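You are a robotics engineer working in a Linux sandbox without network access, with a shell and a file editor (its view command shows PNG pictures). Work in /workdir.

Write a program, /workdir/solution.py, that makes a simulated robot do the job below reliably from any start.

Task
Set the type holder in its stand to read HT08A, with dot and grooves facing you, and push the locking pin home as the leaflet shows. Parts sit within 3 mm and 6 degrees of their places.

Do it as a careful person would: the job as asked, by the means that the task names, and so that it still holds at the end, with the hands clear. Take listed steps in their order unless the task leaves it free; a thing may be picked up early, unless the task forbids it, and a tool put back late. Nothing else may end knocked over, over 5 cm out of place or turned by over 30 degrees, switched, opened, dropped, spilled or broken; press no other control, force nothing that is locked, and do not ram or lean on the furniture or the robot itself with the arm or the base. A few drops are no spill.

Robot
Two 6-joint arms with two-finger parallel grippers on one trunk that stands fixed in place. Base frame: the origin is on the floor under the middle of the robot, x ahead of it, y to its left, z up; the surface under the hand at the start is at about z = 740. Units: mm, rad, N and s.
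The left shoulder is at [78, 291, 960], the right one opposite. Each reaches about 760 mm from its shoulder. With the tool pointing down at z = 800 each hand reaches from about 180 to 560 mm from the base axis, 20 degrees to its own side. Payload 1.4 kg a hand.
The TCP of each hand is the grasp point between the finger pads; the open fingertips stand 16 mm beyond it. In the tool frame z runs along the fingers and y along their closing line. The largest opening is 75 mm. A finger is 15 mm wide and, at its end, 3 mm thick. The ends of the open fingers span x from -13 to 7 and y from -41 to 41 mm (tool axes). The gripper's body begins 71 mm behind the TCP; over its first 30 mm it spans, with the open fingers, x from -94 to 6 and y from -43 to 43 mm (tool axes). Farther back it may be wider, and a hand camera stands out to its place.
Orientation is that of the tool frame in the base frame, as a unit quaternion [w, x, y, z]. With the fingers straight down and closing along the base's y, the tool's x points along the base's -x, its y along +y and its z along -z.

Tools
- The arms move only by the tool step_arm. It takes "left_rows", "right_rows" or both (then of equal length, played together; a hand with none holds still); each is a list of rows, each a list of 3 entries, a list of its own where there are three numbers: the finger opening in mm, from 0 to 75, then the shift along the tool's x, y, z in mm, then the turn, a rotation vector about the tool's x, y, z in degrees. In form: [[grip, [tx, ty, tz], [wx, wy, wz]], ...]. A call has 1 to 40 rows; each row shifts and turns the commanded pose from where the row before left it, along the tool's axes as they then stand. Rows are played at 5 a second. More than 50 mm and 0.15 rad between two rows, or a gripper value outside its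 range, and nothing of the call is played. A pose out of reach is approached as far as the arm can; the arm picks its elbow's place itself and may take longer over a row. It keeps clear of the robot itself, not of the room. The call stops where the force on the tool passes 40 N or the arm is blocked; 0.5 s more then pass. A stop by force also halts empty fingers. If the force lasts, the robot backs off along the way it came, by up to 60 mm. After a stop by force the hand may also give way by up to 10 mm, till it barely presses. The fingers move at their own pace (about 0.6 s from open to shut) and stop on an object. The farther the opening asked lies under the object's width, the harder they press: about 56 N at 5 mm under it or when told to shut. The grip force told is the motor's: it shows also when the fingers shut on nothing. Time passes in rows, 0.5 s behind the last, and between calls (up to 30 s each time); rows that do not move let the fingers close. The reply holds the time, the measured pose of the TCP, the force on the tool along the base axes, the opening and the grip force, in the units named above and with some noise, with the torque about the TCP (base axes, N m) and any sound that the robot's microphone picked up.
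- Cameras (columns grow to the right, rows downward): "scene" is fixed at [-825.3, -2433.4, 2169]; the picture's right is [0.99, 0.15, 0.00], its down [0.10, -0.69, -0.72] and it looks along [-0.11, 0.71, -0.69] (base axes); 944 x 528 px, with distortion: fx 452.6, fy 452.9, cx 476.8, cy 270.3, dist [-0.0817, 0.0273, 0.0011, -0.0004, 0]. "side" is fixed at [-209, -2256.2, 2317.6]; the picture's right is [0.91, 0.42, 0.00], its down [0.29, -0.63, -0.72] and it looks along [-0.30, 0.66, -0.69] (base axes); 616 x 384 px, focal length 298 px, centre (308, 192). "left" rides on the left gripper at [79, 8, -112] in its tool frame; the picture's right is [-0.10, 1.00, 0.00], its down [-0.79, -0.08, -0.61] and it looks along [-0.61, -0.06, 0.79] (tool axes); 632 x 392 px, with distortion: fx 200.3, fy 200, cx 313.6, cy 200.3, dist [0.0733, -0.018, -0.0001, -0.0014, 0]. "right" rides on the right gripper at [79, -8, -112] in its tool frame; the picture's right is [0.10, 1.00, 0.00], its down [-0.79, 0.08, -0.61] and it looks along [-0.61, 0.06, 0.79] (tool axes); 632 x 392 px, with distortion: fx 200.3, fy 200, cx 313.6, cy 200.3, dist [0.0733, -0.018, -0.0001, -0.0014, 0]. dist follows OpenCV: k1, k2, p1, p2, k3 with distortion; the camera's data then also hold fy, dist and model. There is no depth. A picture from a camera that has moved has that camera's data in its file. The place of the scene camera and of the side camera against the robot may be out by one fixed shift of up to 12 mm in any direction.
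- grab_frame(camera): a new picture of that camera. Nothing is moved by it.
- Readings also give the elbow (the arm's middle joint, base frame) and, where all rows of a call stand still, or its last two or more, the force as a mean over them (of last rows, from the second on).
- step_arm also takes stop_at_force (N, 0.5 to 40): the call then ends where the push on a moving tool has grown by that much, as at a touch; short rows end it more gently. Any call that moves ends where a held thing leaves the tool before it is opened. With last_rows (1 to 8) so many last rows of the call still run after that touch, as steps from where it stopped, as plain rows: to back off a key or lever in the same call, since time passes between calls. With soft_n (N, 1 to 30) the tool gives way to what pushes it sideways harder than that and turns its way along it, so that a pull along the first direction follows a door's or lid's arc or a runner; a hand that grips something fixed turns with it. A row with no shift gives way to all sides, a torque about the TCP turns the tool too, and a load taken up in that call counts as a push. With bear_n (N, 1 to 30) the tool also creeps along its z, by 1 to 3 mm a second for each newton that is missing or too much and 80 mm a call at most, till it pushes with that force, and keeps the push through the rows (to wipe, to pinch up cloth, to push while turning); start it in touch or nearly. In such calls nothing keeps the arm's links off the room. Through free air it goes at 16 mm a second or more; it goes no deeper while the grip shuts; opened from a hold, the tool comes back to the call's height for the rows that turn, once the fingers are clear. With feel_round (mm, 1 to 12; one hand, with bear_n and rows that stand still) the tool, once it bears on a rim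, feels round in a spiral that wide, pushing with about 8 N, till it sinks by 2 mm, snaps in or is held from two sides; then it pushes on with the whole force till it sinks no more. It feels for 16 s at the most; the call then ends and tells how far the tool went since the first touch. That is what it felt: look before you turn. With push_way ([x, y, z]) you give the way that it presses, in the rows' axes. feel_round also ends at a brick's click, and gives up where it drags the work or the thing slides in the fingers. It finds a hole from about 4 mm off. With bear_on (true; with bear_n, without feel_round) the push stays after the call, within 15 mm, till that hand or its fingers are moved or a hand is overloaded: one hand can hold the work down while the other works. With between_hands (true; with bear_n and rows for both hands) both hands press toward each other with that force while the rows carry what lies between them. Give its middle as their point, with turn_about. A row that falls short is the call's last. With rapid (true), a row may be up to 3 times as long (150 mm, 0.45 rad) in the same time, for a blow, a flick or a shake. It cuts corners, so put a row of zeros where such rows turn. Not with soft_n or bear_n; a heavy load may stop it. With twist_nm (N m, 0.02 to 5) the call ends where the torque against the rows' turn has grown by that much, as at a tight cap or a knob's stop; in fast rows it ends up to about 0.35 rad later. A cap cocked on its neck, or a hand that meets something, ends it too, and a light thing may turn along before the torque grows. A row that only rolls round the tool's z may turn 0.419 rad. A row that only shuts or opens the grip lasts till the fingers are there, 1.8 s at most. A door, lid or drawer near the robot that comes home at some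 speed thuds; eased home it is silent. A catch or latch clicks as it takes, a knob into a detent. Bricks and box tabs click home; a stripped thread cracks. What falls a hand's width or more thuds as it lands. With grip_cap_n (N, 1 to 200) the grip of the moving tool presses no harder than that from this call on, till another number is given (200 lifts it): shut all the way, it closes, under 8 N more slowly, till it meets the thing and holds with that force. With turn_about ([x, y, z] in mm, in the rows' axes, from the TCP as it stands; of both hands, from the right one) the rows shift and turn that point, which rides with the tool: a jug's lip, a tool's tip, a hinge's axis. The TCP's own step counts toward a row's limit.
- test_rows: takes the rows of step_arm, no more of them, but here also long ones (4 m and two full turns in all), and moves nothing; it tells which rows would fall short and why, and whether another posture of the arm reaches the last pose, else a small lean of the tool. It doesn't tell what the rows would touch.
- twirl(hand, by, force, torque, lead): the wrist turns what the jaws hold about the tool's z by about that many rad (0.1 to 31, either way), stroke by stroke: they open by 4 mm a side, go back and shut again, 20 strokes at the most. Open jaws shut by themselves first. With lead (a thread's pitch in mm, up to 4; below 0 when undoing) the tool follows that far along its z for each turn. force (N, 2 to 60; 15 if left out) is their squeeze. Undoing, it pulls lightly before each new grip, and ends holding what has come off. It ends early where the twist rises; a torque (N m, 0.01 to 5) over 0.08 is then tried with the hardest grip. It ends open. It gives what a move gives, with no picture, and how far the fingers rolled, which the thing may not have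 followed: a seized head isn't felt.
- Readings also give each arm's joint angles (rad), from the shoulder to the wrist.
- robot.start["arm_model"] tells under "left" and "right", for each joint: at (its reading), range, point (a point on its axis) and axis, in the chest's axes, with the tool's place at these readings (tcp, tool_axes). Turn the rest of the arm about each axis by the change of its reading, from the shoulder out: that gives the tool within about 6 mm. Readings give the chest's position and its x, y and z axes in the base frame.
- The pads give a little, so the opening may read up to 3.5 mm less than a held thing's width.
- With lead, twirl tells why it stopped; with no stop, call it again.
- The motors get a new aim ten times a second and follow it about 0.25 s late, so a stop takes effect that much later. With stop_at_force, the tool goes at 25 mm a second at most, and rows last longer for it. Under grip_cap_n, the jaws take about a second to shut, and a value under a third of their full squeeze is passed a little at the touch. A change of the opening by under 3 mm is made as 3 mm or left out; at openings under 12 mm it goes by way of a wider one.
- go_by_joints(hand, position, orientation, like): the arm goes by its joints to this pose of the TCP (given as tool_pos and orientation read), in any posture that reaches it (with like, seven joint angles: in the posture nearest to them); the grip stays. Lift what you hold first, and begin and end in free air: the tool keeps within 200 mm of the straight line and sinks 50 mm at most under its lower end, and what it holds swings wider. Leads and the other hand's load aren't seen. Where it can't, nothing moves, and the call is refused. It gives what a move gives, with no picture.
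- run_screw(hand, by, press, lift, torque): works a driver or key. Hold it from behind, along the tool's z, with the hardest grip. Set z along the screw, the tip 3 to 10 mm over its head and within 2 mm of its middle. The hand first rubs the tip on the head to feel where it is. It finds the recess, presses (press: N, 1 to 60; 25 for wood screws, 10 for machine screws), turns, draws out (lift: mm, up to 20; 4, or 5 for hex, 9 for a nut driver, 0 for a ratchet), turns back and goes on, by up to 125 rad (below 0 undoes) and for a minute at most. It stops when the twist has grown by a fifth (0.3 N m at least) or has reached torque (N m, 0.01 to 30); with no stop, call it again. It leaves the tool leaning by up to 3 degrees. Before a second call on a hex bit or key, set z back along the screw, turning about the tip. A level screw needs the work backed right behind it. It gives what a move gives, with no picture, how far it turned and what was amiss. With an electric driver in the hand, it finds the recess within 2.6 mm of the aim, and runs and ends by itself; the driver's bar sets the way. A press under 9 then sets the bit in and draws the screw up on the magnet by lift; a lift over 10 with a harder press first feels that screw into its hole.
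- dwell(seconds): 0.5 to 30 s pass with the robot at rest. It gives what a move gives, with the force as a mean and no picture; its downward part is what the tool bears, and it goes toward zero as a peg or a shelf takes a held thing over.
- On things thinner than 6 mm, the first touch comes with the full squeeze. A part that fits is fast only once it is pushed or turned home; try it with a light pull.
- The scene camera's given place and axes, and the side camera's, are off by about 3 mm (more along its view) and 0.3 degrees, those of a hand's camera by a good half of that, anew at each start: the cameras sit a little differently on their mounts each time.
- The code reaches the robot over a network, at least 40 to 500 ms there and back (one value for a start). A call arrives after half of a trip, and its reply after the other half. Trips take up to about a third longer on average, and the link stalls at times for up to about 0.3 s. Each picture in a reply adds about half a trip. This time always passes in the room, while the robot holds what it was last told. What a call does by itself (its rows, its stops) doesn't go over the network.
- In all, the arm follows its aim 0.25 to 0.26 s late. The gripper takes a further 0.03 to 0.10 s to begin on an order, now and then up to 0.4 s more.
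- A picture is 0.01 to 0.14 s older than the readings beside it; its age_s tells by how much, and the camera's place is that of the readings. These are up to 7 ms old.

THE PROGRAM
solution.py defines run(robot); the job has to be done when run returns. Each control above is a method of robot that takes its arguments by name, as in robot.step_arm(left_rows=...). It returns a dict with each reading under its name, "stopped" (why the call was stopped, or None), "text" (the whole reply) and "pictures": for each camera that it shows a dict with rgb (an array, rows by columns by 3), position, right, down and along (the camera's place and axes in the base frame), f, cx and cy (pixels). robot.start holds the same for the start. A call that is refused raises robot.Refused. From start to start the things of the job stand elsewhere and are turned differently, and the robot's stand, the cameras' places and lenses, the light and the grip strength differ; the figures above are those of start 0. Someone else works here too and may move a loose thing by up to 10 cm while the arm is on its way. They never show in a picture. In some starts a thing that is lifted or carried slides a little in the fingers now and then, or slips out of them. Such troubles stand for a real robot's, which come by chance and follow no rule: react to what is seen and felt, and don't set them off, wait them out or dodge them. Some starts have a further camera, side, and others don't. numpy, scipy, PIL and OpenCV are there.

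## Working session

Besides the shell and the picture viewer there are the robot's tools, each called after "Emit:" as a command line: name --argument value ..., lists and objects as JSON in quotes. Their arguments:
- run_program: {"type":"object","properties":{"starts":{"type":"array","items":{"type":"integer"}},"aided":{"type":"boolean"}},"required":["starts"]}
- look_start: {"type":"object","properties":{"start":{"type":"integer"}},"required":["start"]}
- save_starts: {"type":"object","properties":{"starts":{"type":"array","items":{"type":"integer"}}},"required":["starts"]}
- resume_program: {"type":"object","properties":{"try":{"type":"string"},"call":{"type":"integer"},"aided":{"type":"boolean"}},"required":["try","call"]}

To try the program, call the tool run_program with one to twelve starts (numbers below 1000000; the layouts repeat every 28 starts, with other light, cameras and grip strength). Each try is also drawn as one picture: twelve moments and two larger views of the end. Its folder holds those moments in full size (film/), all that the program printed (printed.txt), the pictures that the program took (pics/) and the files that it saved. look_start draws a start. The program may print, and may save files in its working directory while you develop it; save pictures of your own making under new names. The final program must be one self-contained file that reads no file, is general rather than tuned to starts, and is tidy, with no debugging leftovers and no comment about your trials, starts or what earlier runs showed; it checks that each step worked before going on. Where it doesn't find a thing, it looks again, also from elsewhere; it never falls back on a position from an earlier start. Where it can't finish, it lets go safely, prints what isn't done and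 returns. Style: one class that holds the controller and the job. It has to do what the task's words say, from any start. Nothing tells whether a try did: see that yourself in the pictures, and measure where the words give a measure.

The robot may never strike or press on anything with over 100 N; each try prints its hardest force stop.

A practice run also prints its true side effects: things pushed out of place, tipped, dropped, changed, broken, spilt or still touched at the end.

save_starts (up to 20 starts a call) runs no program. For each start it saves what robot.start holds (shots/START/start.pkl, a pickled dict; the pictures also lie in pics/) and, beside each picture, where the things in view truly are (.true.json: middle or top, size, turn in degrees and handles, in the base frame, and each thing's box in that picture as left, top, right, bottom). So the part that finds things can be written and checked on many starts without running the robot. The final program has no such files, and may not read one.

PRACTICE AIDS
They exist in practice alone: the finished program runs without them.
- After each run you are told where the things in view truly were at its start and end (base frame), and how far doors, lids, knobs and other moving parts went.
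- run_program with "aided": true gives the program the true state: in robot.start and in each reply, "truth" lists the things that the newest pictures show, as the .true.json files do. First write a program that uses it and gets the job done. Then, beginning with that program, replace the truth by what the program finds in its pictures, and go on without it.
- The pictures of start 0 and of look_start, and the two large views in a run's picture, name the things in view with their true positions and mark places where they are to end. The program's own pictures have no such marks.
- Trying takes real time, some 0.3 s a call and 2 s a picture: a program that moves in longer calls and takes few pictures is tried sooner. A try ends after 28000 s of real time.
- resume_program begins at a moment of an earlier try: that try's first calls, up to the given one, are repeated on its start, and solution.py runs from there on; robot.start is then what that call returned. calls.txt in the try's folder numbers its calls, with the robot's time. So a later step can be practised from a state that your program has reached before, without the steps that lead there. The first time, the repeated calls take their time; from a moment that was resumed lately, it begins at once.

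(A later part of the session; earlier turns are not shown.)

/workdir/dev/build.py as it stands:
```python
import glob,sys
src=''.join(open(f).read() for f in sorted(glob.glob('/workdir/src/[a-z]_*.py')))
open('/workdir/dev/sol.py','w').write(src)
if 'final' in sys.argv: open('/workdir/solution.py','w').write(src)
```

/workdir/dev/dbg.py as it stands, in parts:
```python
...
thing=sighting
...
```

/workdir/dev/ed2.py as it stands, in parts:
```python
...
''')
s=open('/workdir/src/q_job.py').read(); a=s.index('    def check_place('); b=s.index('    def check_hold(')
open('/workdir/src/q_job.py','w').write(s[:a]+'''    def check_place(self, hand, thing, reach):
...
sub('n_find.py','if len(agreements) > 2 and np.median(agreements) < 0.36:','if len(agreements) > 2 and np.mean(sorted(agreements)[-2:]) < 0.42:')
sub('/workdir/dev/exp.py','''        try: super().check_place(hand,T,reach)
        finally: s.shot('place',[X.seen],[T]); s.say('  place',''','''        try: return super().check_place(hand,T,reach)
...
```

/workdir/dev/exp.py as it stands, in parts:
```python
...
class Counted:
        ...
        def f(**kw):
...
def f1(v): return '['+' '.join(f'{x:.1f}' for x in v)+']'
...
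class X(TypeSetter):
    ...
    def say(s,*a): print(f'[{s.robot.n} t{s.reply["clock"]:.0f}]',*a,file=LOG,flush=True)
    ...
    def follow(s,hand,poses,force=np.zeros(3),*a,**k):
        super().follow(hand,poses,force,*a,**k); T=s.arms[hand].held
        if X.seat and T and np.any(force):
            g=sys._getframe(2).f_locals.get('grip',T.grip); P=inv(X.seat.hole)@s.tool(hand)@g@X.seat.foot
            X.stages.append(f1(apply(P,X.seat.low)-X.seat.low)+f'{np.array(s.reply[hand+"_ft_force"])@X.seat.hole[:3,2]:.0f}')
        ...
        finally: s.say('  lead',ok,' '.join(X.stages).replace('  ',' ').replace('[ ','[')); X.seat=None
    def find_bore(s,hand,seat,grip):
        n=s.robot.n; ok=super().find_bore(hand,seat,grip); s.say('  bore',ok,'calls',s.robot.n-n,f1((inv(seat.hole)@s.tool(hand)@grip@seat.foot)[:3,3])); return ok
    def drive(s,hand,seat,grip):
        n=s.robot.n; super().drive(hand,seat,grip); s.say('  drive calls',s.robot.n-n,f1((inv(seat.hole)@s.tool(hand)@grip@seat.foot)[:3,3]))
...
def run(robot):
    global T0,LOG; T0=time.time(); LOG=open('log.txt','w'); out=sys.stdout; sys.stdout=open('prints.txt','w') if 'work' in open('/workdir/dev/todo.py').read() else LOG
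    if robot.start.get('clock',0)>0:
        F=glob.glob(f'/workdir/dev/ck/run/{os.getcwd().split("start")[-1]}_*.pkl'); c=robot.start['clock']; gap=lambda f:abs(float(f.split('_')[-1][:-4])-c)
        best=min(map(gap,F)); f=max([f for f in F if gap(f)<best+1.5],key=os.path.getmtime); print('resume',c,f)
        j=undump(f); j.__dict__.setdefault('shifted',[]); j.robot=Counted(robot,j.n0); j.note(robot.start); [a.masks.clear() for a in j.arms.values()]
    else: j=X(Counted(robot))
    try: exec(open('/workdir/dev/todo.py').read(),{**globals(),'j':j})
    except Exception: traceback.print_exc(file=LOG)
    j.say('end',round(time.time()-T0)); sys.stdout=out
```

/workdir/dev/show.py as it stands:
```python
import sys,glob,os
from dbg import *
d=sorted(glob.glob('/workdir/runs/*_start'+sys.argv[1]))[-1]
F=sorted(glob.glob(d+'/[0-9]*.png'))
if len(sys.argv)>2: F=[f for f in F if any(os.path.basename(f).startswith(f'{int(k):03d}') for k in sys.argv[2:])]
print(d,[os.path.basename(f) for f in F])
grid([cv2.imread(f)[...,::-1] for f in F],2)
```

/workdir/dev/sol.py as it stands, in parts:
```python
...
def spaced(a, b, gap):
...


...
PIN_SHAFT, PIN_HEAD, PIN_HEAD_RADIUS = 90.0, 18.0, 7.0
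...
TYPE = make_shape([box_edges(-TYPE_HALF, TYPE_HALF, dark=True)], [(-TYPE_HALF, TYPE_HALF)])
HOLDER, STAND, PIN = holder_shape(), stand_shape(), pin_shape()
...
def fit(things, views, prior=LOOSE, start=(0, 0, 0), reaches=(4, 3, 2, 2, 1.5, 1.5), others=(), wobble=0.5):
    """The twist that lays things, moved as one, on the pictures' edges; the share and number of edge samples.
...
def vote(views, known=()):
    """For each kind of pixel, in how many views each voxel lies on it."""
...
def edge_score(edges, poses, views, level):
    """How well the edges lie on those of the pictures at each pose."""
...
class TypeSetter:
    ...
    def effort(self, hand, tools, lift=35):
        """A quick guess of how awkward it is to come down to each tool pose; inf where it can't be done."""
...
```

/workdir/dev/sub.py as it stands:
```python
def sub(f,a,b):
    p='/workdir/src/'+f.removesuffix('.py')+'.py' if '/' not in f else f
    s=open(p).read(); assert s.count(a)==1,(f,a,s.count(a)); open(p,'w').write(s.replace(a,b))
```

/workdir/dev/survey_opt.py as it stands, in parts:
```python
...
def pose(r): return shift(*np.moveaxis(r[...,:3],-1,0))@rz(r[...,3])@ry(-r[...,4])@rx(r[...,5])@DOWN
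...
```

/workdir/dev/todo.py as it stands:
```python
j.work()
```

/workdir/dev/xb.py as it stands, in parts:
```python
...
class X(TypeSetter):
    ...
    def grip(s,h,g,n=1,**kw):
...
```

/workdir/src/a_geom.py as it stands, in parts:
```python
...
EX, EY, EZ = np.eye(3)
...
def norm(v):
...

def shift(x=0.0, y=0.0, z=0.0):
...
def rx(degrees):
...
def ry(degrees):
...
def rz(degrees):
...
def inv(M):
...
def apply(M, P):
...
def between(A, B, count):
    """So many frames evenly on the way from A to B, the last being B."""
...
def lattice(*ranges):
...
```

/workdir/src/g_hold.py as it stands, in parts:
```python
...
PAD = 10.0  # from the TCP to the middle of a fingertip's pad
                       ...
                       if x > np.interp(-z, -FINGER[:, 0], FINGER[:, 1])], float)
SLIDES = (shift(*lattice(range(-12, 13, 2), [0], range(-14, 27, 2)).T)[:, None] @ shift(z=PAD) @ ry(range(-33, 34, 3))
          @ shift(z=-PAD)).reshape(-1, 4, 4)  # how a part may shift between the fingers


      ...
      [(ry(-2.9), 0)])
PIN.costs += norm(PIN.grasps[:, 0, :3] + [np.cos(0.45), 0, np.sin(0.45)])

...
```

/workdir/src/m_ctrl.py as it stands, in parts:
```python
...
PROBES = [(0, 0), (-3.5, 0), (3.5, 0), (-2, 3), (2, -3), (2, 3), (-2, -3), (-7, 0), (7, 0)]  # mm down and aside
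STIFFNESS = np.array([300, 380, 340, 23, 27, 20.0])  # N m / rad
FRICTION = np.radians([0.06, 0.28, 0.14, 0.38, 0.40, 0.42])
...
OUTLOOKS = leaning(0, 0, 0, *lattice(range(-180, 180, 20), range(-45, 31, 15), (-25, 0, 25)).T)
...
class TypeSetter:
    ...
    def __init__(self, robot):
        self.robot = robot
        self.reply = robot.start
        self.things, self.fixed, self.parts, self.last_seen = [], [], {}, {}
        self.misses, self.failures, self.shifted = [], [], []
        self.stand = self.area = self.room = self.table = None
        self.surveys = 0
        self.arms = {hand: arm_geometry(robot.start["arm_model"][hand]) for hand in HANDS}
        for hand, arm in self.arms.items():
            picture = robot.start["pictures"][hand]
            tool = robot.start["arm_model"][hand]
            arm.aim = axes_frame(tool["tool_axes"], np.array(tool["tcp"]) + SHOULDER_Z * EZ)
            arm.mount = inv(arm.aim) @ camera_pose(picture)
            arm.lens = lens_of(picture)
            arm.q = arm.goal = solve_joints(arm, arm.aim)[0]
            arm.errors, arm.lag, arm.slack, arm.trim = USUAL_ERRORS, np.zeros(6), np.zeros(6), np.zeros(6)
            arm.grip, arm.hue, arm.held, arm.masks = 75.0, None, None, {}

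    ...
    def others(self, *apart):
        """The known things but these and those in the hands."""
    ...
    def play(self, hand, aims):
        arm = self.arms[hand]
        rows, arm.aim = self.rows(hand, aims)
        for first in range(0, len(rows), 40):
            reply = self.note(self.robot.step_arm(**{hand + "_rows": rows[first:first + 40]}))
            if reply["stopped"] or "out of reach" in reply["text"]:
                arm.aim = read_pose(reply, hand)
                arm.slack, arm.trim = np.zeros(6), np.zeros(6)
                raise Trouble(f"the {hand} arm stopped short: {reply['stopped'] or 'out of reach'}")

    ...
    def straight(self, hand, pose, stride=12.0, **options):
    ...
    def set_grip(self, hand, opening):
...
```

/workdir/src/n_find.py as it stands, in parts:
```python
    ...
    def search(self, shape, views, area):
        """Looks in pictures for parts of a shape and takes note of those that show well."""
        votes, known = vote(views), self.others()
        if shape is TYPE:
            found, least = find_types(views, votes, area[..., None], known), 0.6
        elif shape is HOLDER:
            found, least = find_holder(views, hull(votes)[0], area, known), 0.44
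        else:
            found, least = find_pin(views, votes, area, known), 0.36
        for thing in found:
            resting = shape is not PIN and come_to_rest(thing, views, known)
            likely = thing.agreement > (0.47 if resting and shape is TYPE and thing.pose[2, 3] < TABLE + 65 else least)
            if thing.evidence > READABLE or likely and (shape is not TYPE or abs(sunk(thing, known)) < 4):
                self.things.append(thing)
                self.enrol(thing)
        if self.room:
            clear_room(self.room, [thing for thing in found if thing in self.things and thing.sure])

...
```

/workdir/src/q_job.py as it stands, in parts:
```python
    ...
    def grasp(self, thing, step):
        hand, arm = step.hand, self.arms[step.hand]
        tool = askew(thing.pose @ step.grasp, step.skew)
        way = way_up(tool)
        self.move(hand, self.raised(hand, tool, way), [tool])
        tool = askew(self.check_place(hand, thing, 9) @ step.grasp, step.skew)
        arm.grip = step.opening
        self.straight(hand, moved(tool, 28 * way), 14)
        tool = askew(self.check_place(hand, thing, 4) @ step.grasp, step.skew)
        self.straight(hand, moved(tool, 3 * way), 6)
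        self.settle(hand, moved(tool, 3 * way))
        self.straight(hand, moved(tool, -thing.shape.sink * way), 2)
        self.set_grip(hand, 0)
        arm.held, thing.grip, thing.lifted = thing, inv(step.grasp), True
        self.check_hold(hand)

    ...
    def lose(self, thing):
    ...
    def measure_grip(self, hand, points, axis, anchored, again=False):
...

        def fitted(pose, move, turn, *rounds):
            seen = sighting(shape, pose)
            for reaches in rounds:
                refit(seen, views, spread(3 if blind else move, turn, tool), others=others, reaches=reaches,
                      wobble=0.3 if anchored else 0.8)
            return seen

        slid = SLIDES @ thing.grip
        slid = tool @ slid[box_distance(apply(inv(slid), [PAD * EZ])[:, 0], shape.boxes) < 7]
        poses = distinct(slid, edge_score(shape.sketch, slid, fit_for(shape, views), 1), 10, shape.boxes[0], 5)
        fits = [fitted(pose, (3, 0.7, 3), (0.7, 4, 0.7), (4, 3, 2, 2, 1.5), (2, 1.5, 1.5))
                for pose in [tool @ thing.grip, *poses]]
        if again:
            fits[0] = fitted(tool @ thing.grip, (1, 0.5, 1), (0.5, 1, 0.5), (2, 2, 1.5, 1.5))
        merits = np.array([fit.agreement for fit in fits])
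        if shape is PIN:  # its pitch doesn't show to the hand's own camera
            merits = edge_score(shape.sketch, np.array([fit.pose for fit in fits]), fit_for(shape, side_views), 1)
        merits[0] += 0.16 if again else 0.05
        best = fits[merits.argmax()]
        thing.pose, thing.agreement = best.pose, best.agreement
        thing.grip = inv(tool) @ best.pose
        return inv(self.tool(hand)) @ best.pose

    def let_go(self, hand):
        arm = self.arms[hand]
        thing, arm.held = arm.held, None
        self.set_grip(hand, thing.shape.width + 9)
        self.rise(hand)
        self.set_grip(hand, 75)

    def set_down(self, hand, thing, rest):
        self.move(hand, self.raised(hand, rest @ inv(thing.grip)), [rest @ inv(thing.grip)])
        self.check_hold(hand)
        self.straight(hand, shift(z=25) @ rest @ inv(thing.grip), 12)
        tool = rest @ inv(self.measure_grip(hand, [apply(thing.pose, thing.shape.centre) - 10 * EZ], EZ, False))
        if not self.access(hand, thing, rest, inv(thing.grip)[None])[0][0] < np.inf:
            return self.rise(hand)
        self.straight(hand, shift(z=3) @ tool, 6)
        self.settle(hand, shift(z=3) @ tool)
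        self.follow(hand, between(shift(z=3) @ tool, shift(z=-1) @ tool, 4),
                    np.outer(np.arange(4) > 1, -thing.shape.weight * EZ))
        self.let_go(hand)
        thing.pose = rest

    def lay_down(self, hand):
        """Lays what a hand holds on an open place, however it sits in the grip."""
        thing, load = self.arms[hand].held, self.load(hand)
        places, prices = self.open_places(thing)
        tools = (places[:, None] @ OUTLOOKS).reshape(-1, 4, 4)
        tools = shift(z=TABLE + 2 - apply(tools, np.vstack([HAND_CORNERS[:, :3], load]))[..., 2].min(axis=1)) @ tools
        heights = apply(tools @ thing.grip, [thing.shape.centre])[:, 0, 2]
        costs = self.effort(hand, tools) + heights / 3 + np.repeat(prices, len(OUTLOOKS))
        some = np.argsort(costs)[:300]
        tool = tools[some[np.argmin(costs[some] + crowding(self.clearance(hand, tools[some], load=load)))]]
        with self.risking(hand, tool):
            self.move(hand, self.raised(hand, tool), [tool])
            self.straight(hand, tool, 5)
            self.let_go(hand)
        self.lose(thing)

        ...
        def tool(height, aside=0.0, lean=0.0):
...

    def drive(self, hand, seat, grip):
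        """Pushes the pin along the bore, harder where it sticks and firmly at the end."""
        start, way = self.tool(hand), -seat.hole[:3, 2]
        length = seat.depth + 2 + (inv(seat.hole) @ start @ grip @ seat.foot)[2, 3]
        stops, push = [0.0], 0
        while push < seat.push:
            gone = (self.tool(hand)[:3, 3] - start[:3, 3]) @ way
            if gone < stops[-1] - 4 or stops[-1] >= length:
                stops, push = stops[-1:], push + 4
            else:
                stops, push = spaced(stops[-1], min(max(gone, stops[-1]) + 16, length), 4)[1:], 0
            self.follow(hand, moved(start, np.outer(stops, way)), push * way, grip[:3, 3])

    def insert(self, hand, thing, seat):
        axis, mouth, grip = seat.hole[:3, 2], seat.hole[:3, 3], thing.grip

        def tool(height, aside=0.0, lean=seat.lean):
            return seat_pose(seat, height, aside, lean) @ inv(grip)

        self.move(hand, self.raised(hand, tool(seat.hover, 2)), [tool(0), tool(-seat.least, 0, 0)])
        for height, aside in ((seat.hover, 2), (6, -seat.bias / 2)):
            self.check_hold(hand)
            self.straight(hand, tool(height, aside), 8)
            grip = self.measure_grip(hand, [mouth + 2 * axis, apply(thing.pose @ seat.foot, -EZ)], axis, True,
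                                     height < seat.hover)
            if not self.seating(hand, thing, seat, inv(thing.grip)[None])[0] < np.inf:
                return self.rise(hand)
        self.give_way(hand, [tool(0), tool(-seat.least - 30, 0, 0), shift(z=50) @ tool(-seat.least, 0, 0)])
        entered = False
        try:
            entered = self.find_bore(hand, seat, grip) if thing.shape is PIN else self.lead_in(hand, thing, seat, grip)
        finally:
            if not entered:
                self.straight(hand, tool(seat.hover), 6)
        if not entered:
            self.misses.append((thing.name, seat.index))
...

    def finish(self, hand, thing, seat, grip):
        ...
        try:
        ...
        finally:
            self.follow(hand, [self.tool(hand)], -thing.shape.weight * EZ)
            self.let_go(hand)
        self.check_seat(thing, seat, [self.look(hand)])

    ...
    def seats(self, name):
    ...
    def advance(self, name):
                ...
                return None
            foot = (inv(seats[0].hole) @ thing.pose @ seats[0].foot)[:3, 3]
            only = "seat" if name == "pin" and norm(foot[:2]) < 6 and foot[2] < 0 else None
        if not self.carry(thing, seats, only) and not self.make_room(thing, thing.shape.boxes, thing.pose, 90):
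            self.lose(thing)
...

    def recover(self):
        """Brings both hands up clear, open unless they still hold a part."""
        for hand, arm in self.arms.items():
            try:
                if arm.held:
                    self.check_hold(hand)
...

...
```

View /workdir/pics/m.png

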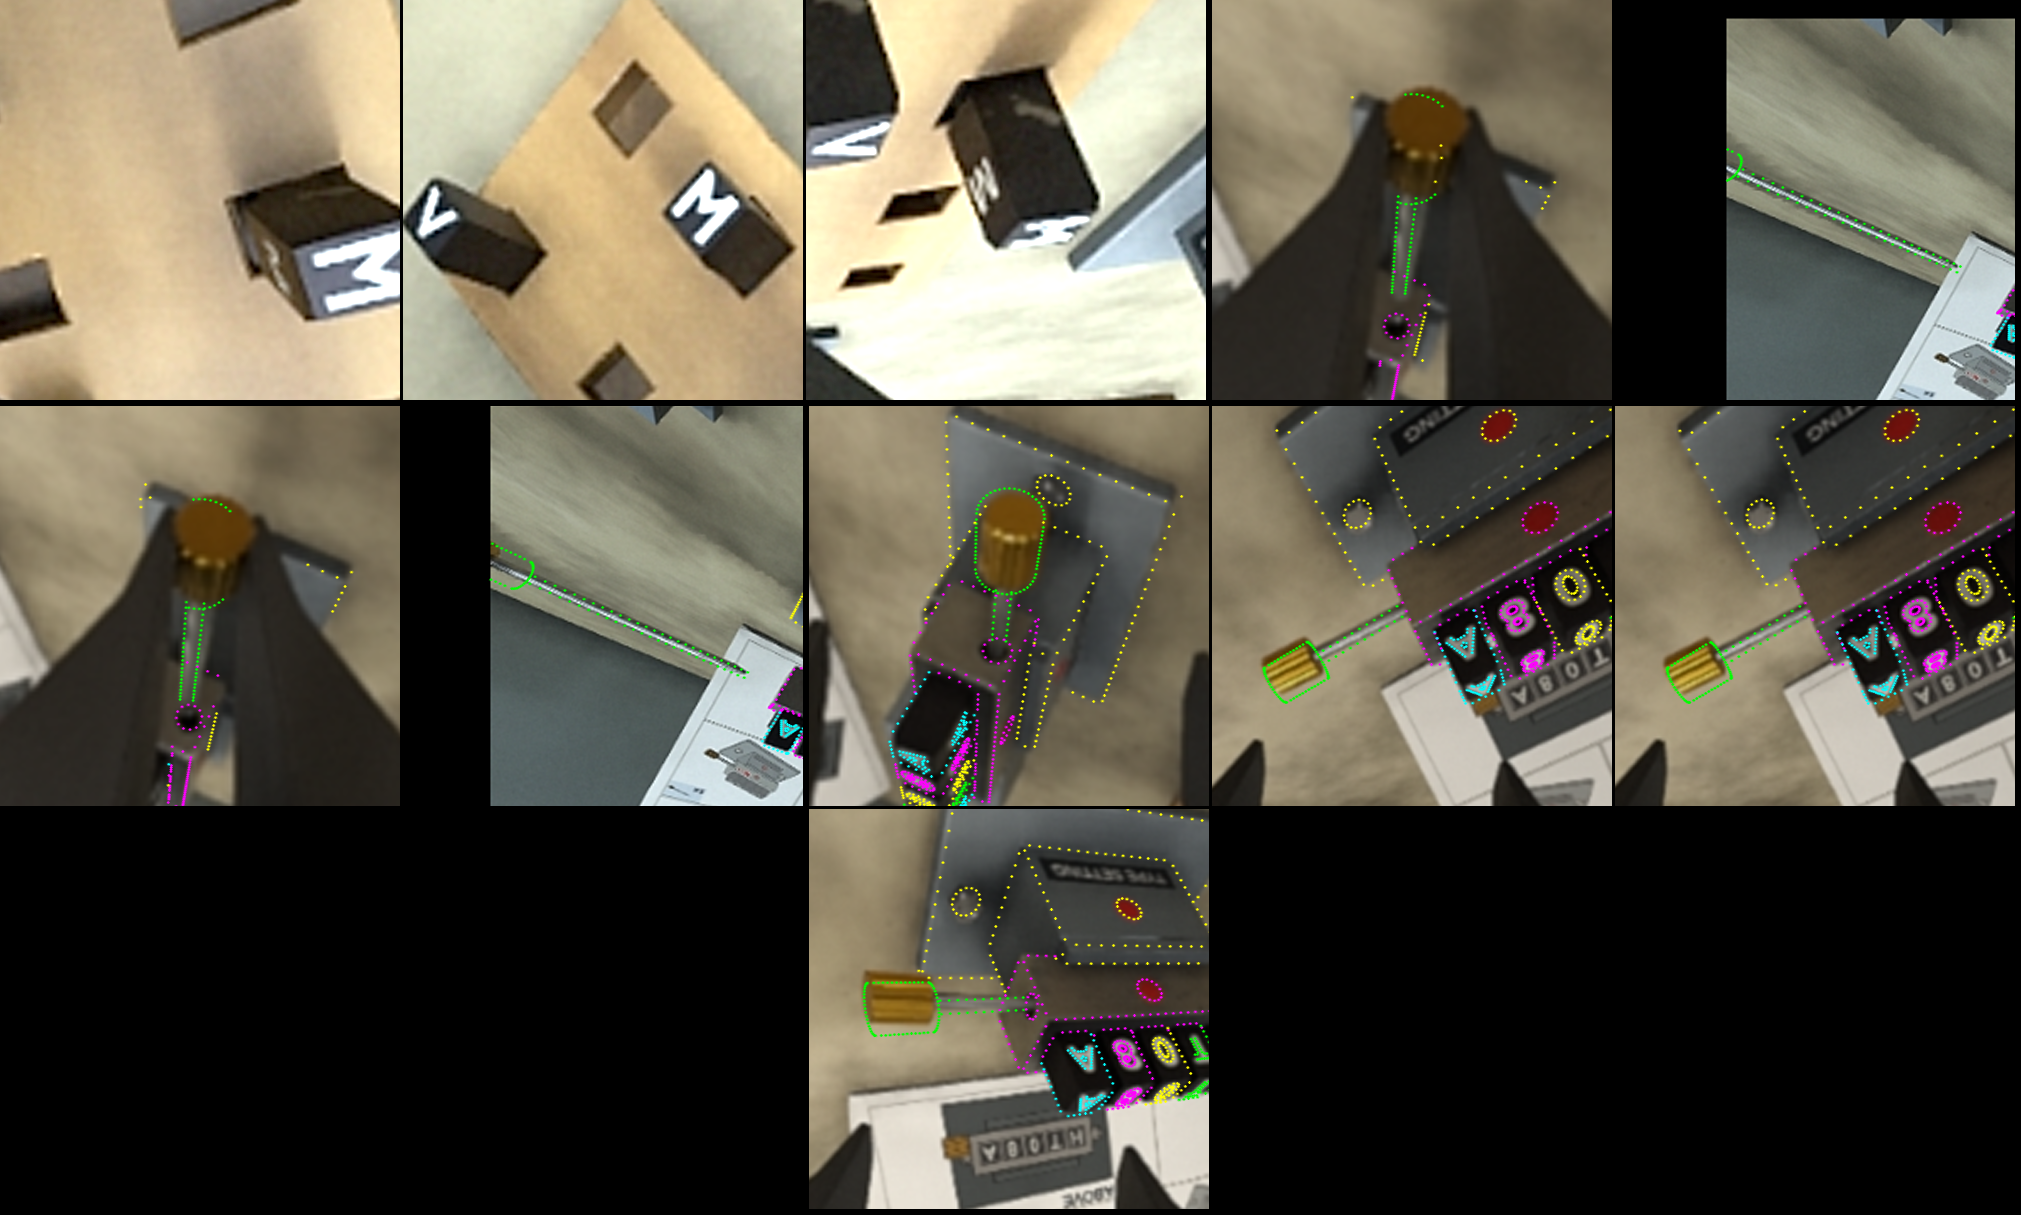

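```bash
cd /workdir && cat src/f_read.py
```

```text
# ---------------------------------------------------------------- reading the types

WORD = "HT08A"
READABLE = 18
PEN = 1.05  # half the width of a stroke


def oval(y, wide, high):
    angles = np.linspace(0, 2 * np.pi, 17)
    return list(zip(wide * np.cos(angles), y + high * np.sin(angles)))


STROKES = {"H": [[(-3.2, -4.4), (-3.2, 4.4)], [(3.2, -4.4), (3.2, 4.4)], [(-3.2, 0), (3.2, 0)]],
           "T": [[(-3.5, 4.3), (3.5, 4.3)], [(0, 4.3), (0, -4.4)]],
           "0": [oval(0, 2.8, 4.4)],
           "8": [oval(2.3, 2.2, 2.1), oval(-2.1, 2.6, 2.3)],
           "A": [[(-4.1, -4.3), (0, 4.5), (4.1, -4.3)], [(-2.7, -1.5), (2.7, -1.5)]],
           "V": [[(-3.7, 4.5), (0, -4.4), (3.7, 4.5)]],
           "M": [[(-3.8, -4.4), (-3.8, 4.4), (0, -0.5), (3.8, 4.4), (3.8, -4.4)]],
           "X": [[(-3.9, -4.4), (3.9, 4.4)], [(-3.9, 4.4), (3.9, -4.4)]]}
LETTERS = "".join(STROKES)
TYPE_TURNS = (rx((0, 180))[:, None] @ rz((0, 90, 180, 270))).reshape(-1, 4, 4)
LETTER_FACES = (shift(z=21.5), shift(0, -7, 8) @ rx(90))
FACE = lattice(*[np.arange(-12, 12) + 0.5] * 2, [0]).reshape(24, 24, 3) * 0.8


def segments(letter):
    return [(np.r_[a, 0], np.r_[b, 0]) for stroke in STROKES[letter] for a, b in zip(stroke, stroke[1:])]


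def ink_distance(letter, P):
    return cKDTree(np.vstack([spaced(a, b, 0.3) for a, b in segments(letter)])).query(P)[0] - PEN


def letter_edges(letter):
    """The outlines of a type's letters, on its top and its front."""
    edges = []
    for a, b in segments(letter):
        count = round(norm(b - a) / 1.2) or 1
        for out in np.outer((-1, 1), np.cross(EZ, unit(b - a))):
            edges += [[a + (b - a) * (k + 0.5) / count + PEN * out, unit(b - a), EZ, EZ, out] for k in range(count)]
    edges = np.array(edges)
    edges = edges[ink_distance(letter, edges[:, 0] + 0.3 * edges[:, 4]) > 0.25]
    return np.vstack([edges @ face[:3, :3].T + np.outer(np.eye(5)[0], face[:3, 3]) for face in LETTER_FACES])


def face_patterns():
    """The spectra of the letters and of what lies beyond each side of their face."""
    patterns = [np.clip(0.5 - ink_distance(letter, FACE) / 0.8, 0, 1) for letter in LETTERS]
    patterns += [np.clip(0.5 + (side * FACE[..., k] - 7) / 0.8, 0, 1) for k in (0, 1) for side in (-1, 1)]
    return np.fft.rfft2(np.pad(patterns, ((0, 0), (8, 8), (8, 8)), mode="edge"))


PATTERNS = face_patterns()
LETTERED = {letter: make_shape([TYPE.edges, letter_edges(letter)], TYPE.boxes) for letter in LETTERS}


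def detailed(thing):
    """A thing's shape with all the edges that are known of it."""
    return LETTERED[thing.name] if thing.shape is TYPE and thing.sure else thing.shape


def read_face(view, face, others):
    """Evidence for each letter on a face, against its being blank."""
    corners = apply(face, lattice((-5, 5), (-5, 5), [0.5]))
    if unit(view.pose[:3, 3] - face[:3, 3]) @ face[:3, 2] < 0.25 or not in_sight(view, corners, others).all():
        return np.zeros(len(LETTERS))
    uv = project(view, apply(face, FACE))
    J = np.stack([uv[13, 12] - uv[12, 12], uv[12, 13] - uv[12, 12]], axis=1)
    waves = np.stack(np.meshgrid(np.fft.fftfreq(40), np.fft.rfftfreq(40), indexing="ij"), axis=-1)
    fading = np.exp(-0.5 * (2 * np.pi * 0.75 * norm(waves @ np.linalg.inv(J))) ** 2)
    patterns = np.fft.irfft2(PATTERNS * fading)[:, 12:28, 12:28].reshape(len(PATTERNS), -1)
    nudges = lattice(*[np.arange(-3, 4) * 0.4] * 2)
    seen = sample(view.grey, uv[4:20, 4:20].reshape(-1, 2) + nudges[:, None], cv2.INTER_CUBIC)
    plain = np.linalg.qr(np.c_[patterns[len(LETTERS):].T, np.ones(256)])[0]
    letters, seen = (A - A @ plain @ plain.T for A in (patterns[:len(LETTERS)], seen))
    overlap, power = seen @ letters.T, np.sum(letters ** 2, axis=1)
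    contrast = np.maximum(overlap / power, 0.3)
    total = np.sum(seen ** 2, axis=1, keepdims=True) + 256 * 0.02 ** 2
    left = 1 - (2 * contrast * overlap - contrast ** 2 * power) / total
    details = min(256 * abs(np.linalg.det(J)), 200) / 15
    return np.max(-details * np.log(left) - 0.6 * norm(nudges)[:, None] ** 2, axis=0)


def read_view(view, pose, others):
    """Evidence for each way round of a type at a pose, and each letter."""
    return np.array([sum(read_face(view, pose @ turn @ face, others) for face in LETTER_FACES) for turn in TYPE_TURNS])


def read_type(thing, evidence, others):
    """Adds evidence to what is known of a type, and turns its pose so that its letters are on top and in front."""
    tally = thing.tally + evidence + np.zeros((len(TYPE_TURNS), len(LETTERS)))
    taken = [other.name for other in others if other.sure]
    scores = tally - [8 * (letter in taken) for letter in LETTERS]
    turn, letter = np.unravel_index(scores.argmax(), scores.shape)
    thing.pose, thing.name, thing.evidence = thing.pose @ TYPE_TURNS[turn], LETTERS[letter], scores.max()
    thing.tally = tally[angle_between((TYPE_TURNS[turn] @ TYPE_TURNS)[:, None], TYPE_TURNS).argmin(axis=1)]
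    thing.sure = thing.evidence > max(READABLE, np.sort(scores.ravel())[-2] + 9)


def as_shown(thing, view, others):
    """A thing as one picture shows it, which may be a little out of place."""
    return refit(sighting(thing.shape, thing.pose), [view], spread(2, 0.5), across_view(view, thing.pose[:3, 3], 4), others,
                 reaches=(2, 1.5, 1.5), wobble=0.01)


def type_poses(seed, black, views):
    """Likely poses of a type that covers the seed: standing, lying or leaning."""
    steps = np.arange(-3, 4) * 2.5
    spots, along = seed[:2] + lattice(steps, steps), shift(z=np.arange(-16, 17, 4))
    families = [(shift(*spots.T, TABLE + 21.5 + floor), range(0, 90, 15), 2) for floor in (0, PLATE)]
    families += [(shift(*spots[::2].T, TABLE + 7)[:, None, None] @ pointing(10, 0, 0)[:18, None] @ ry(90) @ along, [0], 3),
                 (shift(*(seed + lattice(*[steps[1:-1]] * 3)[::2]).T)[:, None, None] @ pointing(15)[:, None] @ ry(90) @ along,
                  range(0, 90, 30), 4)]
    shell = np.array([(15 * np.cos(a), 15 * np.sin(a), z) for z in (-12, 0, 12) for a in np.arange(6) + 0.5])
    likely = []
    for poses, rolls, count in families:
        poses = poses.reshape(-1, 4, 4)
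        line = apply(poses, np.outer(np.linspace(-17, 17, 5), EZ))
        fill = at_voxels(black, line, 1).mean(axis=1) - (line[..., 2].min(axis=1) < TABLE + 2)
        poses, fill = poses[np.argsort(-fill)[:1500]], np.sort(fill)[::-1][:1500]
        fill -= 0.4 * at_voxels(black, apply(poses, shell), 1).mean(axis=1)
        poses = distinct(poses, fill, 150 // len(rolls), np.outer((-20, 20), EZ), 3)
        poses = (poses[:, None] @ rz(rolls)).reshape(-1, 4, 4)
        likely.append(distinct(poses, edge_score(TYPE.edges[::4], poses, views, 1), count, TYPE.skin[::12], 14))
    poses, scores = climb(TYPE.edges[::3], np.concatenate(likely), views, [(1.2, 4, 1), (1, 3, 0), (0.6, 2, 0)], tries=25)
    return distinct(poses, scores, 3, np.outer((-20, 20), EZ), 4)


def find_types(views, votes, region, others, tries=26):
    """Everything in the region that may be a type, best first."""
    black = votes[BLACK] / (votes.sum(axis=0) + 0.5) * region * ~inside_things(others, 1)
    peaks, found = ndimage.gaussian_filter(black, 1), []
    for _ in range(tries):
        if peaks.max() < 0.35:
            break
        seed = VOXELS[peaks.argmax()]
        peaks[(norm(VOXELS - seed) < 12).reshape(GRID)] = 0
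        near, known = views_of(views, seed), [*others, *(thing for thing in found if thing.evidence > READABLE)]
        fits = [refit(sighting(TYPE, pose), near, others=known, reaches=(3, 2, 1.5, 1.5))
                for pose in type_poses(seed, ndimage.gaussian_filter(black, 0.6), near)]
        for thing in fits:
            read_type(thing, sum(read_view(view, thing.pose, known) for view in near), known)
        found.append(max(fits, key=merit))
        peaks[inside_things(found[-1:], 6)] = 0
        black[inside_things(found[-1:], 2)] *= found[-1].evidence < READABLE
    found.sort(key=merit, reverse=True)
    solid = [other for other in others if other.shape is TYPE or other.shape is HOLDER]
    return [thing for i, thing in enumerate(found)
            if all(overlap(thing, other) < (0.15 if other.shape is TYPE else 0.5) for other in found[:i] + solid)]


def merit(thing):
    return thing.evidence + 100 * thing.agreement


def overlap(thing, other):
    inner = lattice((-4, 4), (-4, 4), (-18, -9, 0, 9, 18))
    return np.mean(box_distance(apply(inv(other.pose) @ thing.pose, inner), other.shape.boxes) < 0)
```

```bash
cd /workdir && ./L 7 | awk '/\[560 /{f=1} /\[599 /{f=0} f' | cut -c1-200; python3 dev/show.py 7 562 564 577 578 579 580 586 588; sed -n 575,589p runs/065_start7/calls.txt
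```

```text
[560 t1206]   seat a0.69 [0.73, 0.66] [0.0 0.1 0.5 0.9 1.8 0.6] 
[560 t1206] == CK A
[560 t1206] plan A left c19.3 o30 [ -3.   0. -10.] x[ 0.9 -0.   0.3] z[ 0.3 -0.  -0.9] rest [400.  380.  761.5] [  0.   0. 180.]
[562 t1215]   place m79 [0.1 1.4 0.1 0.3 -0.1 0.2] a0.80 n83 [0.1 -0.4 -0.1 0.1 -0.1 -1.2]
[564 t1217]   place m53 [-0.1 0.9 -0.0 0.1 -0.1 0.1] a0.70 n79 [-0.0 0.2 -0.2 -0.1 -0.3 -1.8]
[576 t1237]   ONE VIEW
[576 t1237]   grip w13.3 a0.73 anch 0.00/15 slip [-5.5 -0.8 12.5 -0.4 -0.1 -0.1] corr [-0.6 0.1 0.6 0.3 0.1 0.1]
[586 t1253] == CK A
[586 t1253] plan A left c6.8 o30 [ 3. -0. 18.] x[ 0.9 -0.   0.3] z[ 0.3 -0.  -0.9] low [7.0 -7.0 0.0]
[588 t1256]   place m56 [0.3 0.9 0.4 -0.0 0.1 0.1] a0.33 n90 [0.0 0.0 0.0 0.0 0.0 0.0]
[588 t1256] !! the type A is not where it was
[588 t1256] == CK A
/workdir/runs/065_start7 ['562_place.png', '564_place.png', '588_place.png']
575 1237.4 s step_arm
576 1237.6 s grab_frame
577 1239.9 s step_arm
578 1241.0 s step_arm
579 1242.1 s step_arm
580 1243.2 s step_arm
581 1244.3 s step_arm
582 1245.4 s step_arm
583 1247.3 s step_arm
584 1248.2 s step_arm
585 1251.1 s step_arm
586 1252.8 s step_arm
587 1255.8 s step_arm
588 1256.0 s grab_frame
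589 1261.3 s step_arm
```

View /workdir/pics/m.png

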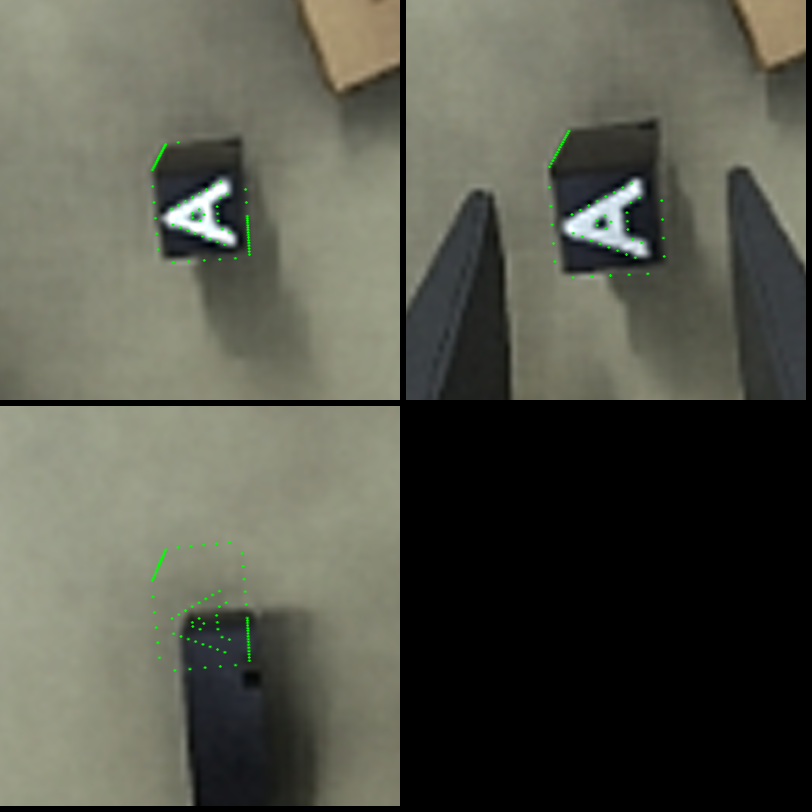

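```bash
cd /workdir && python3 - <<'E'
import sys; sys.path.insert(0,'dev')
from sub import sub
q='src/q_job.py'; g='src/g_hold.py'; m='src/m_ctrl.py'
sub(g,'''SLIDES = (shift(*lattice(range(-12, 13, 2), [0], range(-14, 27, 2)).T)[:, None] @ shift(z=PAD) @ ry(range(-33, 34, 3))
          @ shift(z=-PAD)).reshape(-1, 4, 4)  # how a part may shift between the fingers
''','''

def slides(across, along):
    """The ways in which a part may shift and turn between the fingers."""
    x, z, pitch = lattice(across, along, range(-33, 34, 3)).T
    return shift(x, 0, z + PAD) @ ry(pitch) @ shift(z=-PAD)
''')
sub(g,'''PIN.costs += norm''','''TYPE.slides = HOLDER.slides = slides(range(-12, 13, 2), range(-14, 27, 2))
PIN.slides = slides([0], (0, 3))
PIN.costs += norm''')
sub(q,"slid = SLIDES @ thing.grip","slid = thing.shape.slides @ thing.grip")
sub(q,'''            merits = edge_score(shape.sketch''','''            merits += edge_score(shape.sketch''')
sub(q,'''        merits = np.array([fit.agreement for fit in fits])
''','''        merits = np.array([fit.agreement for fit in fits]) * (shape is not PIN or bool(side_views))
''')
sub(q,'''        self.follow(hand, between(shift(z=3) @ tool, shift(z=-1) @ tool, 4),
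                    np.outer(np.arange(4) > 1, -thing.shape.weight * EZ))
        self.let_go(hand)
        thing.pose = rest
''','''        for depth in range(2, 20, 4):
            self.straight(hand, shift(z=-depth) @ tool, 2)
            if self.tool(hand)[2, 3] > tool[2, 3] - depth + 2:
                break
        self.let_go(hand)
        thing.pose = rest
''')
sub(q,'''        thing, arm.held = arm.held, None
        self.set_grip(hand, thing.shape.width + 9)
''','''        thing, arm.held = arm.held, None
        self.follow(hand, [self.tool(hand)])
        self.set_grip(hand, thing.shape.width + 9)
''')
sub(q,'''            self.follow(hand, [self.tool(hand)], -thing.shape.weight * EZ)
            self.let_go(hand)
''','''            self.let_go(hand)
''')
sub(q,'''        costs = self.effort(hand, tools) + heights / 3 + np.repeat(prices, len(OUTLOOKS))
''','''        ups = np.array([rest[2, :3] for rest, _ in thing.shape.rests])
        upright = np.max((tools @ thing.grip)[:, 2, :3] @ ups.T, axis=1)
        costs = self.effort(hand, tools) + heights / 3 - 9 * upright + np.repeat(prices, len(OUTLOOKS))
''')
s=open(q).read()
a=s.index('    def drive('); b=s.index('    def insert(')
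s=s[:a]+'''    def drive(self, hand, seat, grip):
        """Pushes the pin along the bore and firmly home. Where it sticks, its tip is swung round."""
        def tip():
            return inv(seat.hole) @ self.tool(hand) @ grip @ seat.foot

        def push(depths, force, swings=np.eye(4)):
            poses = mouth @ swings @ shift(z=-np.array(depths)) @ inv(grip @ seat.foot)
            self.follow(hand, poses, -force * seat.hole[:3, 2], grip[:3, 3])

        depth, forces = -tip()[2, 3], [7, 5, 3]
        mouth = seat.hole @ shift(*apply(tip(), depth * EZ)[:2])
        while depth < seat.depth and forces:
            depths = spaced(depth, min(depth + 16, seat.depth + 2), 4)[1:]
            push(depths, 0)
            depth = depths[-1]
            if -tip()[2, 3] < min(depth - 4, seat.depth - 8):
                push([2 - tip()[2, 3]], forces.pop(), SWINGS)
                depth = -tip()[2, 3]
        for force in np.linspace(0, seat.push, 4)[1:]:
            push([depth], force)

'''+s[b:]
open(q,'w').write(s)
sub(m,'''STIFFNESS =''','''SWINGS = np.array([rz(way) @ rx(-4) @ rz(-way) for way in (0, *range(0, 361, 30), 0)] + [np.eye(4)])
STIFFNESS =''')
sub(q,'''            foot = (inv(seats[0].hole) @ thing.pose @ seats[0].foot)[:3, 3]
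            only = "seat" if name == "pin" and norm(foot[:2]) < 6 and foot[2] < 0 else None
''','''            head = apply(inv(seats[0].hole), thing.pose[:3, 3])
            only = "seat" if name == "pin" and norm(head[:2]) < 15 and -5 < head[2] < PIN_SHAFT else None
''')
sub(m,'''                arm.slack, arm.trim = np.zeros(6), np.zeros(6)
                raise''','''                arm.slack, arm.trim, arm.stops = np.zeros(6), np.zeros(6), arm.stops + 1
                raise''')
sub(m,"arm.grip, arm.hue, arm.held, arm.masks = 75.0, None, None, {}","arm.grip, arm.hue, arm.held, arm.masks, arm.stops = 75.0, None, None, {}, 0")
sub(q,"arm.held, thing.grip, thing.lifted = thing, inv(step.grasp), True","arm.held, arm.stops, thing.grip, thing.lifted = thing, 0, inv(step.grasp), True")
sub(q,'''        """Brings both hands up clear, open unless they still hold a part."""
        for hand, arm in self.arms.items():
            try:
''','''        """Brings both hands up clear, open unless they still hold a part that isn't caught fast."""
        for hand, arm in self.arms.items():
            if arm.held and arm.stops > 1:
                thing, arm.held = arm.held, None
                self.lose(thing)
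            try:
''')
sub('src/n_find.py',"votes, known = vote(views), self.others()","known = self.others()\n        votes = vote(views, [thing for thing in known if thing.shape is TYPE])")
sub('dev/exp.py',"[a.masks.clear() for a in j.arms.values()]","[(a.masks.clear(),a.__dict__.setdefault('stops',0)) for a in j.arms.values()]")
sub('dev/exp.py',"    def find_bore(","    def let_go(s,hand):\n        T=s.arms[hand].held; f=sys._getframe(1)\n        if f.f_code.co_name=='set_down': s.say('  down',f.f_locals['depth'],f\"{s.tool(hand)[2,3]-f.f_locals['tool'][2,3]:.1f}\")\n        super().let_go(hand)\n    def find_bore(")
E
sed -n 1,110p src/a_geom.py; python3 dev/build.py
```

```text
"""Sets the type holder in its stand to read HT08A and locks it with the pin."""
from contextlib import contextmanager
from functools import lru_cache
from itertools import combinations

import cv2
import numpy as np
from scipy import ndimage, sparse
from scipy.linalg import hadamard
from scipy.spatial import ConvexHull, cKDTree
from scipy.spatial.transform import Rotation

TABLE = 740.0
SHOULDER_Z = 960.0
HANDS = ("left", "right")
EX, EY, EZ = np.eye(3)


class Record:
    """Named values that belong together."""

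    def __init__(self, **values):
        vars(self).update(values)


# ---------------------------------------------------------------- frames

def unit(v):
    v = np.asarray(v, float)
    return v / (np.linalg.norm(v, axis=-1, keepdims=True) + 1e-12)


def norm(v):
    return np.linalg.norm(v, axis=-1)


def shift(x=0.0, y=0.0, z=0.0):
    x, y, z = np.broadcast_arrays(x, y, z)
    M = np.zeros(x.shape + (4, 4)) + np.eye(4)
    M[..., 0, 3], M[..., 1, 3], M[..., 2, 3] = x, y, z
    return M


def spin(axis, angle):
    """Turn(s) by angle (rad) about coordinate axis 0, 1 or 2."""
    angle = np.asarray(angle, float)
    i, j = (axis + 1) % 3, (axis + 2) % 3
    M = np.zeros(angle.shape + (4, 4)) + np.eye(4)
    M[..., i, i] = M[..., j, j] = np.cos(angle)
    M[..., j, i] = np.sin(angle)
    M[..., i, j] = -np.sin(angle)
    return M


def rx(degrees):
    return spin(0, np.radians(degrees))


def ry(degrees):
    return spin(1, np.radians(degrees))


def rz(degrees):
    return spin(2, np.radians(degrees))


def frame(R, p=(0, 0, 0)):
    M = np.eye(4)
    M[:3, :3], M[:3, 3] = R, p
    return M


def axes_frame(axes, p):
    u, _, v = np.linalg.svd(np.array(axes, float).T)
    return frame(u @ v, p)


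def rotation(vector):
    return cv2.Rodrigues(np.array(vector, float).reshape(3, 1))[0]


def rotation_vector(R):
    return Rotation.from_matrix(R[..., :3, :3]).as_rotvec()


def angle_between(A, B):
    """Degrees of turn between frames."""
    trace = np.sum(A[..., :3, :3] * B[..., :3, :3], axis=(-1, -2))
    return np.degrees(np.arccos(np.clip((trace - 1) / 2, -1, 1)))


def inv(M):
    return np.linalg.inv(M)


def apply(M, P):
    return np.asarray(P, float) @ np.swapaxes(M[..., :3, :3], -1, -2) + (
        M[:3, 3] if M.ndim == 2 else M[..., None, :3, 3])


def twisted(M, x):
    """M shifted by x[:3] and turned about its own origin by x[3:], both in base axes."""
    return frame(rotation(x[3:6]) @ M[:3, :3], M[:3, 3] + x[:3])


def twist_between(A, B):
    return np.r_[B[:3, 3] - A[:3, 3], rotation_vector(B[:3, :3] @ A[:3, :3].T)]


def between(A, B, count):
```

```bash
cd /workdir && python3 - <<'E'
import sys; sys.path.insert(0,'dev')
from sub import sub
sub('src/m_ctrl.py',"arm.slack, arm.trim, arm.stops = np.zeros(6), np.zeros(6), arm.stops + 1","arm.slack, arm.trim = np.zeros(6), np.zeros(6)\n                arm.stops += bool(reply[\"stopped\"])")
sub('dev/exp.py',"        if X.seat and T and np.any(force):","        if sys._getframe(1).f_code.co_name=='push': s.say('    push',len(poses),f1(force),f1(sys._getframe(2).f_locals['tip']()[:3,3]),s.reply[hand+'_ft_force'])\n        if X.seat and T and np.any(force):")
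E
python3 dev/build.py
```

```text
(no output)
```

Emit:
resume_program --try "065_start7" --call 727

```text
start 7: the program ran to its end; ended at 1737 s after 116 calls; force stops 4, the hardest at 68 N; side effects: type block was pushed out of place; picture: runs/066_start7/film.png
truly, at the start (base frame, mm): type holder middle [494.0, 80.0, 758.0], turned 48.0 degrees; figure eight type middle [521.0, 254.0, 761.0], turned 82.0 degrees; letter a type middle [508.0, 294.0, 761.0], turned -108.0 degrees; letter h type middle [510.0, 181.0, 747.0], turned 88.0 degrees; figure zero type middle [346.0, 123.0, 761.0], turned 161.0 degrees; letter t type middle [366.0, 315.0, 761.0], turned 8.0 degrees; locking pin middle [372.0, 11.0, 745.0], turned -72.0 degrees; letter v type middle [416.0, 270.0, 767.0], turned -91.0 degrees; letter x type middle [415.0, 178.0, 767.0], turned -94.0 degrees; letter m type middle [462.0, 223.0, 767.0], turned -91.0 degrees; type block middle [438.0, 201.0, 748.0], turned -91.0 degrees; medium collet middle [415.0, -165.0, 760.0], turned -90.0 degrees; pin rest middle [450.0, 5.0, 752.0], turned -90.0 degrees; small collet middle [415.0, -230.0, 760.0], turned -90.0 degrees; chuck body middle [505.0, -168.0, 779.0], turned -90.0 degrees; large collet middle [415.0, -295.0, 760.0], turned -90.0 degrees
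truly, at the end (base frame, mm): type holder middle [570.0, 151.0, 784.0], turned -89.0 degrees; figure eight type middle [510.0, 131.0, 747.0], turned 135.0 degrees; letter a type middle [519.0, 314.0, 747.0], turned 80.0 degrees; figure zero type middle [495.0, 168.0, 747.0], turned -166.0 degrees; letter t type middle [570.0, 151.0, 818.0], turned -89.0 degrees; locking pin middle [563.0, 139.0, 805.0], turned -89.0 degrees; knurled nut middle [420.0, -375.0, 752.0], turned -90.0 degrees; large collet middle [415.0, -295.0, 760.0], turned -90.0 degrees; small collet middle [415.0, -230.0, 760.0], turned -90.0 degrees; letter v type middle [421.0, 197.0, 768.0], turned -94.0 degrees; medium collet middle [415.0, -165.0, 760.0], turned -90.0 degrees; letter m type middle [461.0, 147.0, 767.0], turned -94.0 degrees; letter x type middle [412.0, 105.0, 767.0], turned -93.0 degrees; type block middle [436.0, 126.0, 748.0], turned -94.0 degrees; chuck body middle [505.0, -168.0, 779.0], turned -90.0 degrees; holder block middle [600.0, 300.0, 759.0], turned -90.0 degrees
```

```bash
cd /workdir && ./L 7 | head -50
```

```text
runs/066_start7
[819 t1506] == CK pin
[819 t1506] plan pin left c24.8 o30 [12. -0.  2.] x[ 1.  -0.  -0.2] z[-0.2  0.  -1. ] rest [368.02 -80.   747.66] [  0.   -2.9 180. ]
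[820 t1508] PLAY [469.05 361.63 840.18] [-179.17    5.47  -89.05] None ['left hand out of reach, approached as far as the arm can: row 1 (row 1: joint 4 at its end (1 is at th
[820 t1508] !! the left arm stopped short: out of reach
[820 t1508] == CK pin
[820 t1508] plan pin left c24.9 o30 [6. 0. 4.] x[-1.   0.   0.2] z[-0.2  0.  -1. ] rest [360.    48.02 747.66] [  0.   -2.9 -90. ]
[823 t1521]   place m54 [-0.1 -0.5 -0.1 0.3 0.1 0.1] a0.07 n130 [0.0 0.0 0.0 0.0 0.0 0.0]
[823 t1521] !! the pin is not where it was
[823 t1521] == CK pin
[835 t1539]   find pin False unread 0
[835 t1539] == CK pin
[838 t1548] PLAY [ 354.   -197.78  900.12] [155.88 -23.14 108.31] None ['right hand out of reach, approached as far as the arm can: row 3 (row 3: joint 4 at its end (1 is at t
[838 t1548] !! the right arm stopped short: out of reach
[838 t1548] == CK pin
[841 t1559] PLAY [ 344.6  -199.75  886.87] [-178.85  -30.17   61.57] None ['right hand out of reach, approached as far as the arm can: row 1 (row 1: joint 6 at its end (1 is a
[841 t1559] !! the right arm stopped short: out of reach
[841 t1559] == CK pin
[890 t1653]   find pin [388.44 -16.68 745.43] [ -1.01  -1.43 -71.15] unread 0
[890 t1653] == CK pin
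[890 t1653] plan pin right c10.4 o30 [12. -0.  4.] x[ 0.9 -0.  -0.5] z[-0.5  0.  -0.9] low [0.0 0.0 0.0]
[892 t1662]   place m36 [-1.2 0.3 -0.0 -0.0 0.1 -0.0] a0.61 n128 [-1.7 2.0 -0.1 -0.0 -0.0 -0.4]
[894 t1664]   place m28 [-0.2 0.2 0.2 0.2 0.1 -0.1] a0.71 n126 [0.1 1.2 -0.3 -0.1 -0.0 0.2]
[908 t1686]   grip w12.3 a0.50 anch 0.39/71 0.47/4 slip [-0.8 0.1 -2.8 0.4 2.7 0.6] corr [0.7 -1.2 0.7 0.2 -0.3 0.3]
[911 t1689]   grip w12.3 a0.54 anch 0.52/64 0.47/3 slip [0.1 0.3 1.1 0.0 -0.5 -0.0] corr [1.6 -1.7 -0.5 -0.1 -0.2 0.0]
[919 t1704]   bore True calls 7 [-1.1 1.4 -19.6]
[920 t1706]     push 4 [0.0 -0.0 -0.0] [-0.5 1.6 -36.3] [-5.1, -3.4, -0.5]
[921 t1708]     push 4 [0.0 -0.0 -0.0] [-0.9 2.0 -50.7] [-6.6, -4.9, -0.5]
[922 t1710]     push 4 [0.0 -0.0 -0.0] [-0.9 1.5 -67.3] [-6.5, -5.4, -0.9]
[923 t1712]     push 4 [0.0 -0.0 -0.0] [-0.5 1.5 -83.1] [-6.8, -5.3, 0.1]
[924 t1714]     push 3 [0.0 -0.0 -0.0] [-0.1 1.1 -91.0] [-7.4, -5.8, 0.1]
[925 t1715]     push 1 [-0.0 4.0 0.0] [-0.6 1.2 -92.8] [-6.7, -9.3, 0.3]
[926 t1716]     push 1 [-0.0 8.0 0.0] [-0.4 0.2 -93.6] [6.8, -1.1, 3.9]
[927 t1718]     push 1 [-0.1 12.0 0.0] [-3.1 0.9 -95.7] [-7.1, -13.9, -1.6]
[927 t1718]   drive calls 8 [-3.1 0.9 -95.7]
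[934 t1730]   seat a0.72 [0.29, 0.32] [0.2 0.2 0.3 -0.5 -0.0 0.3] 
[935 t1737] end 81
```

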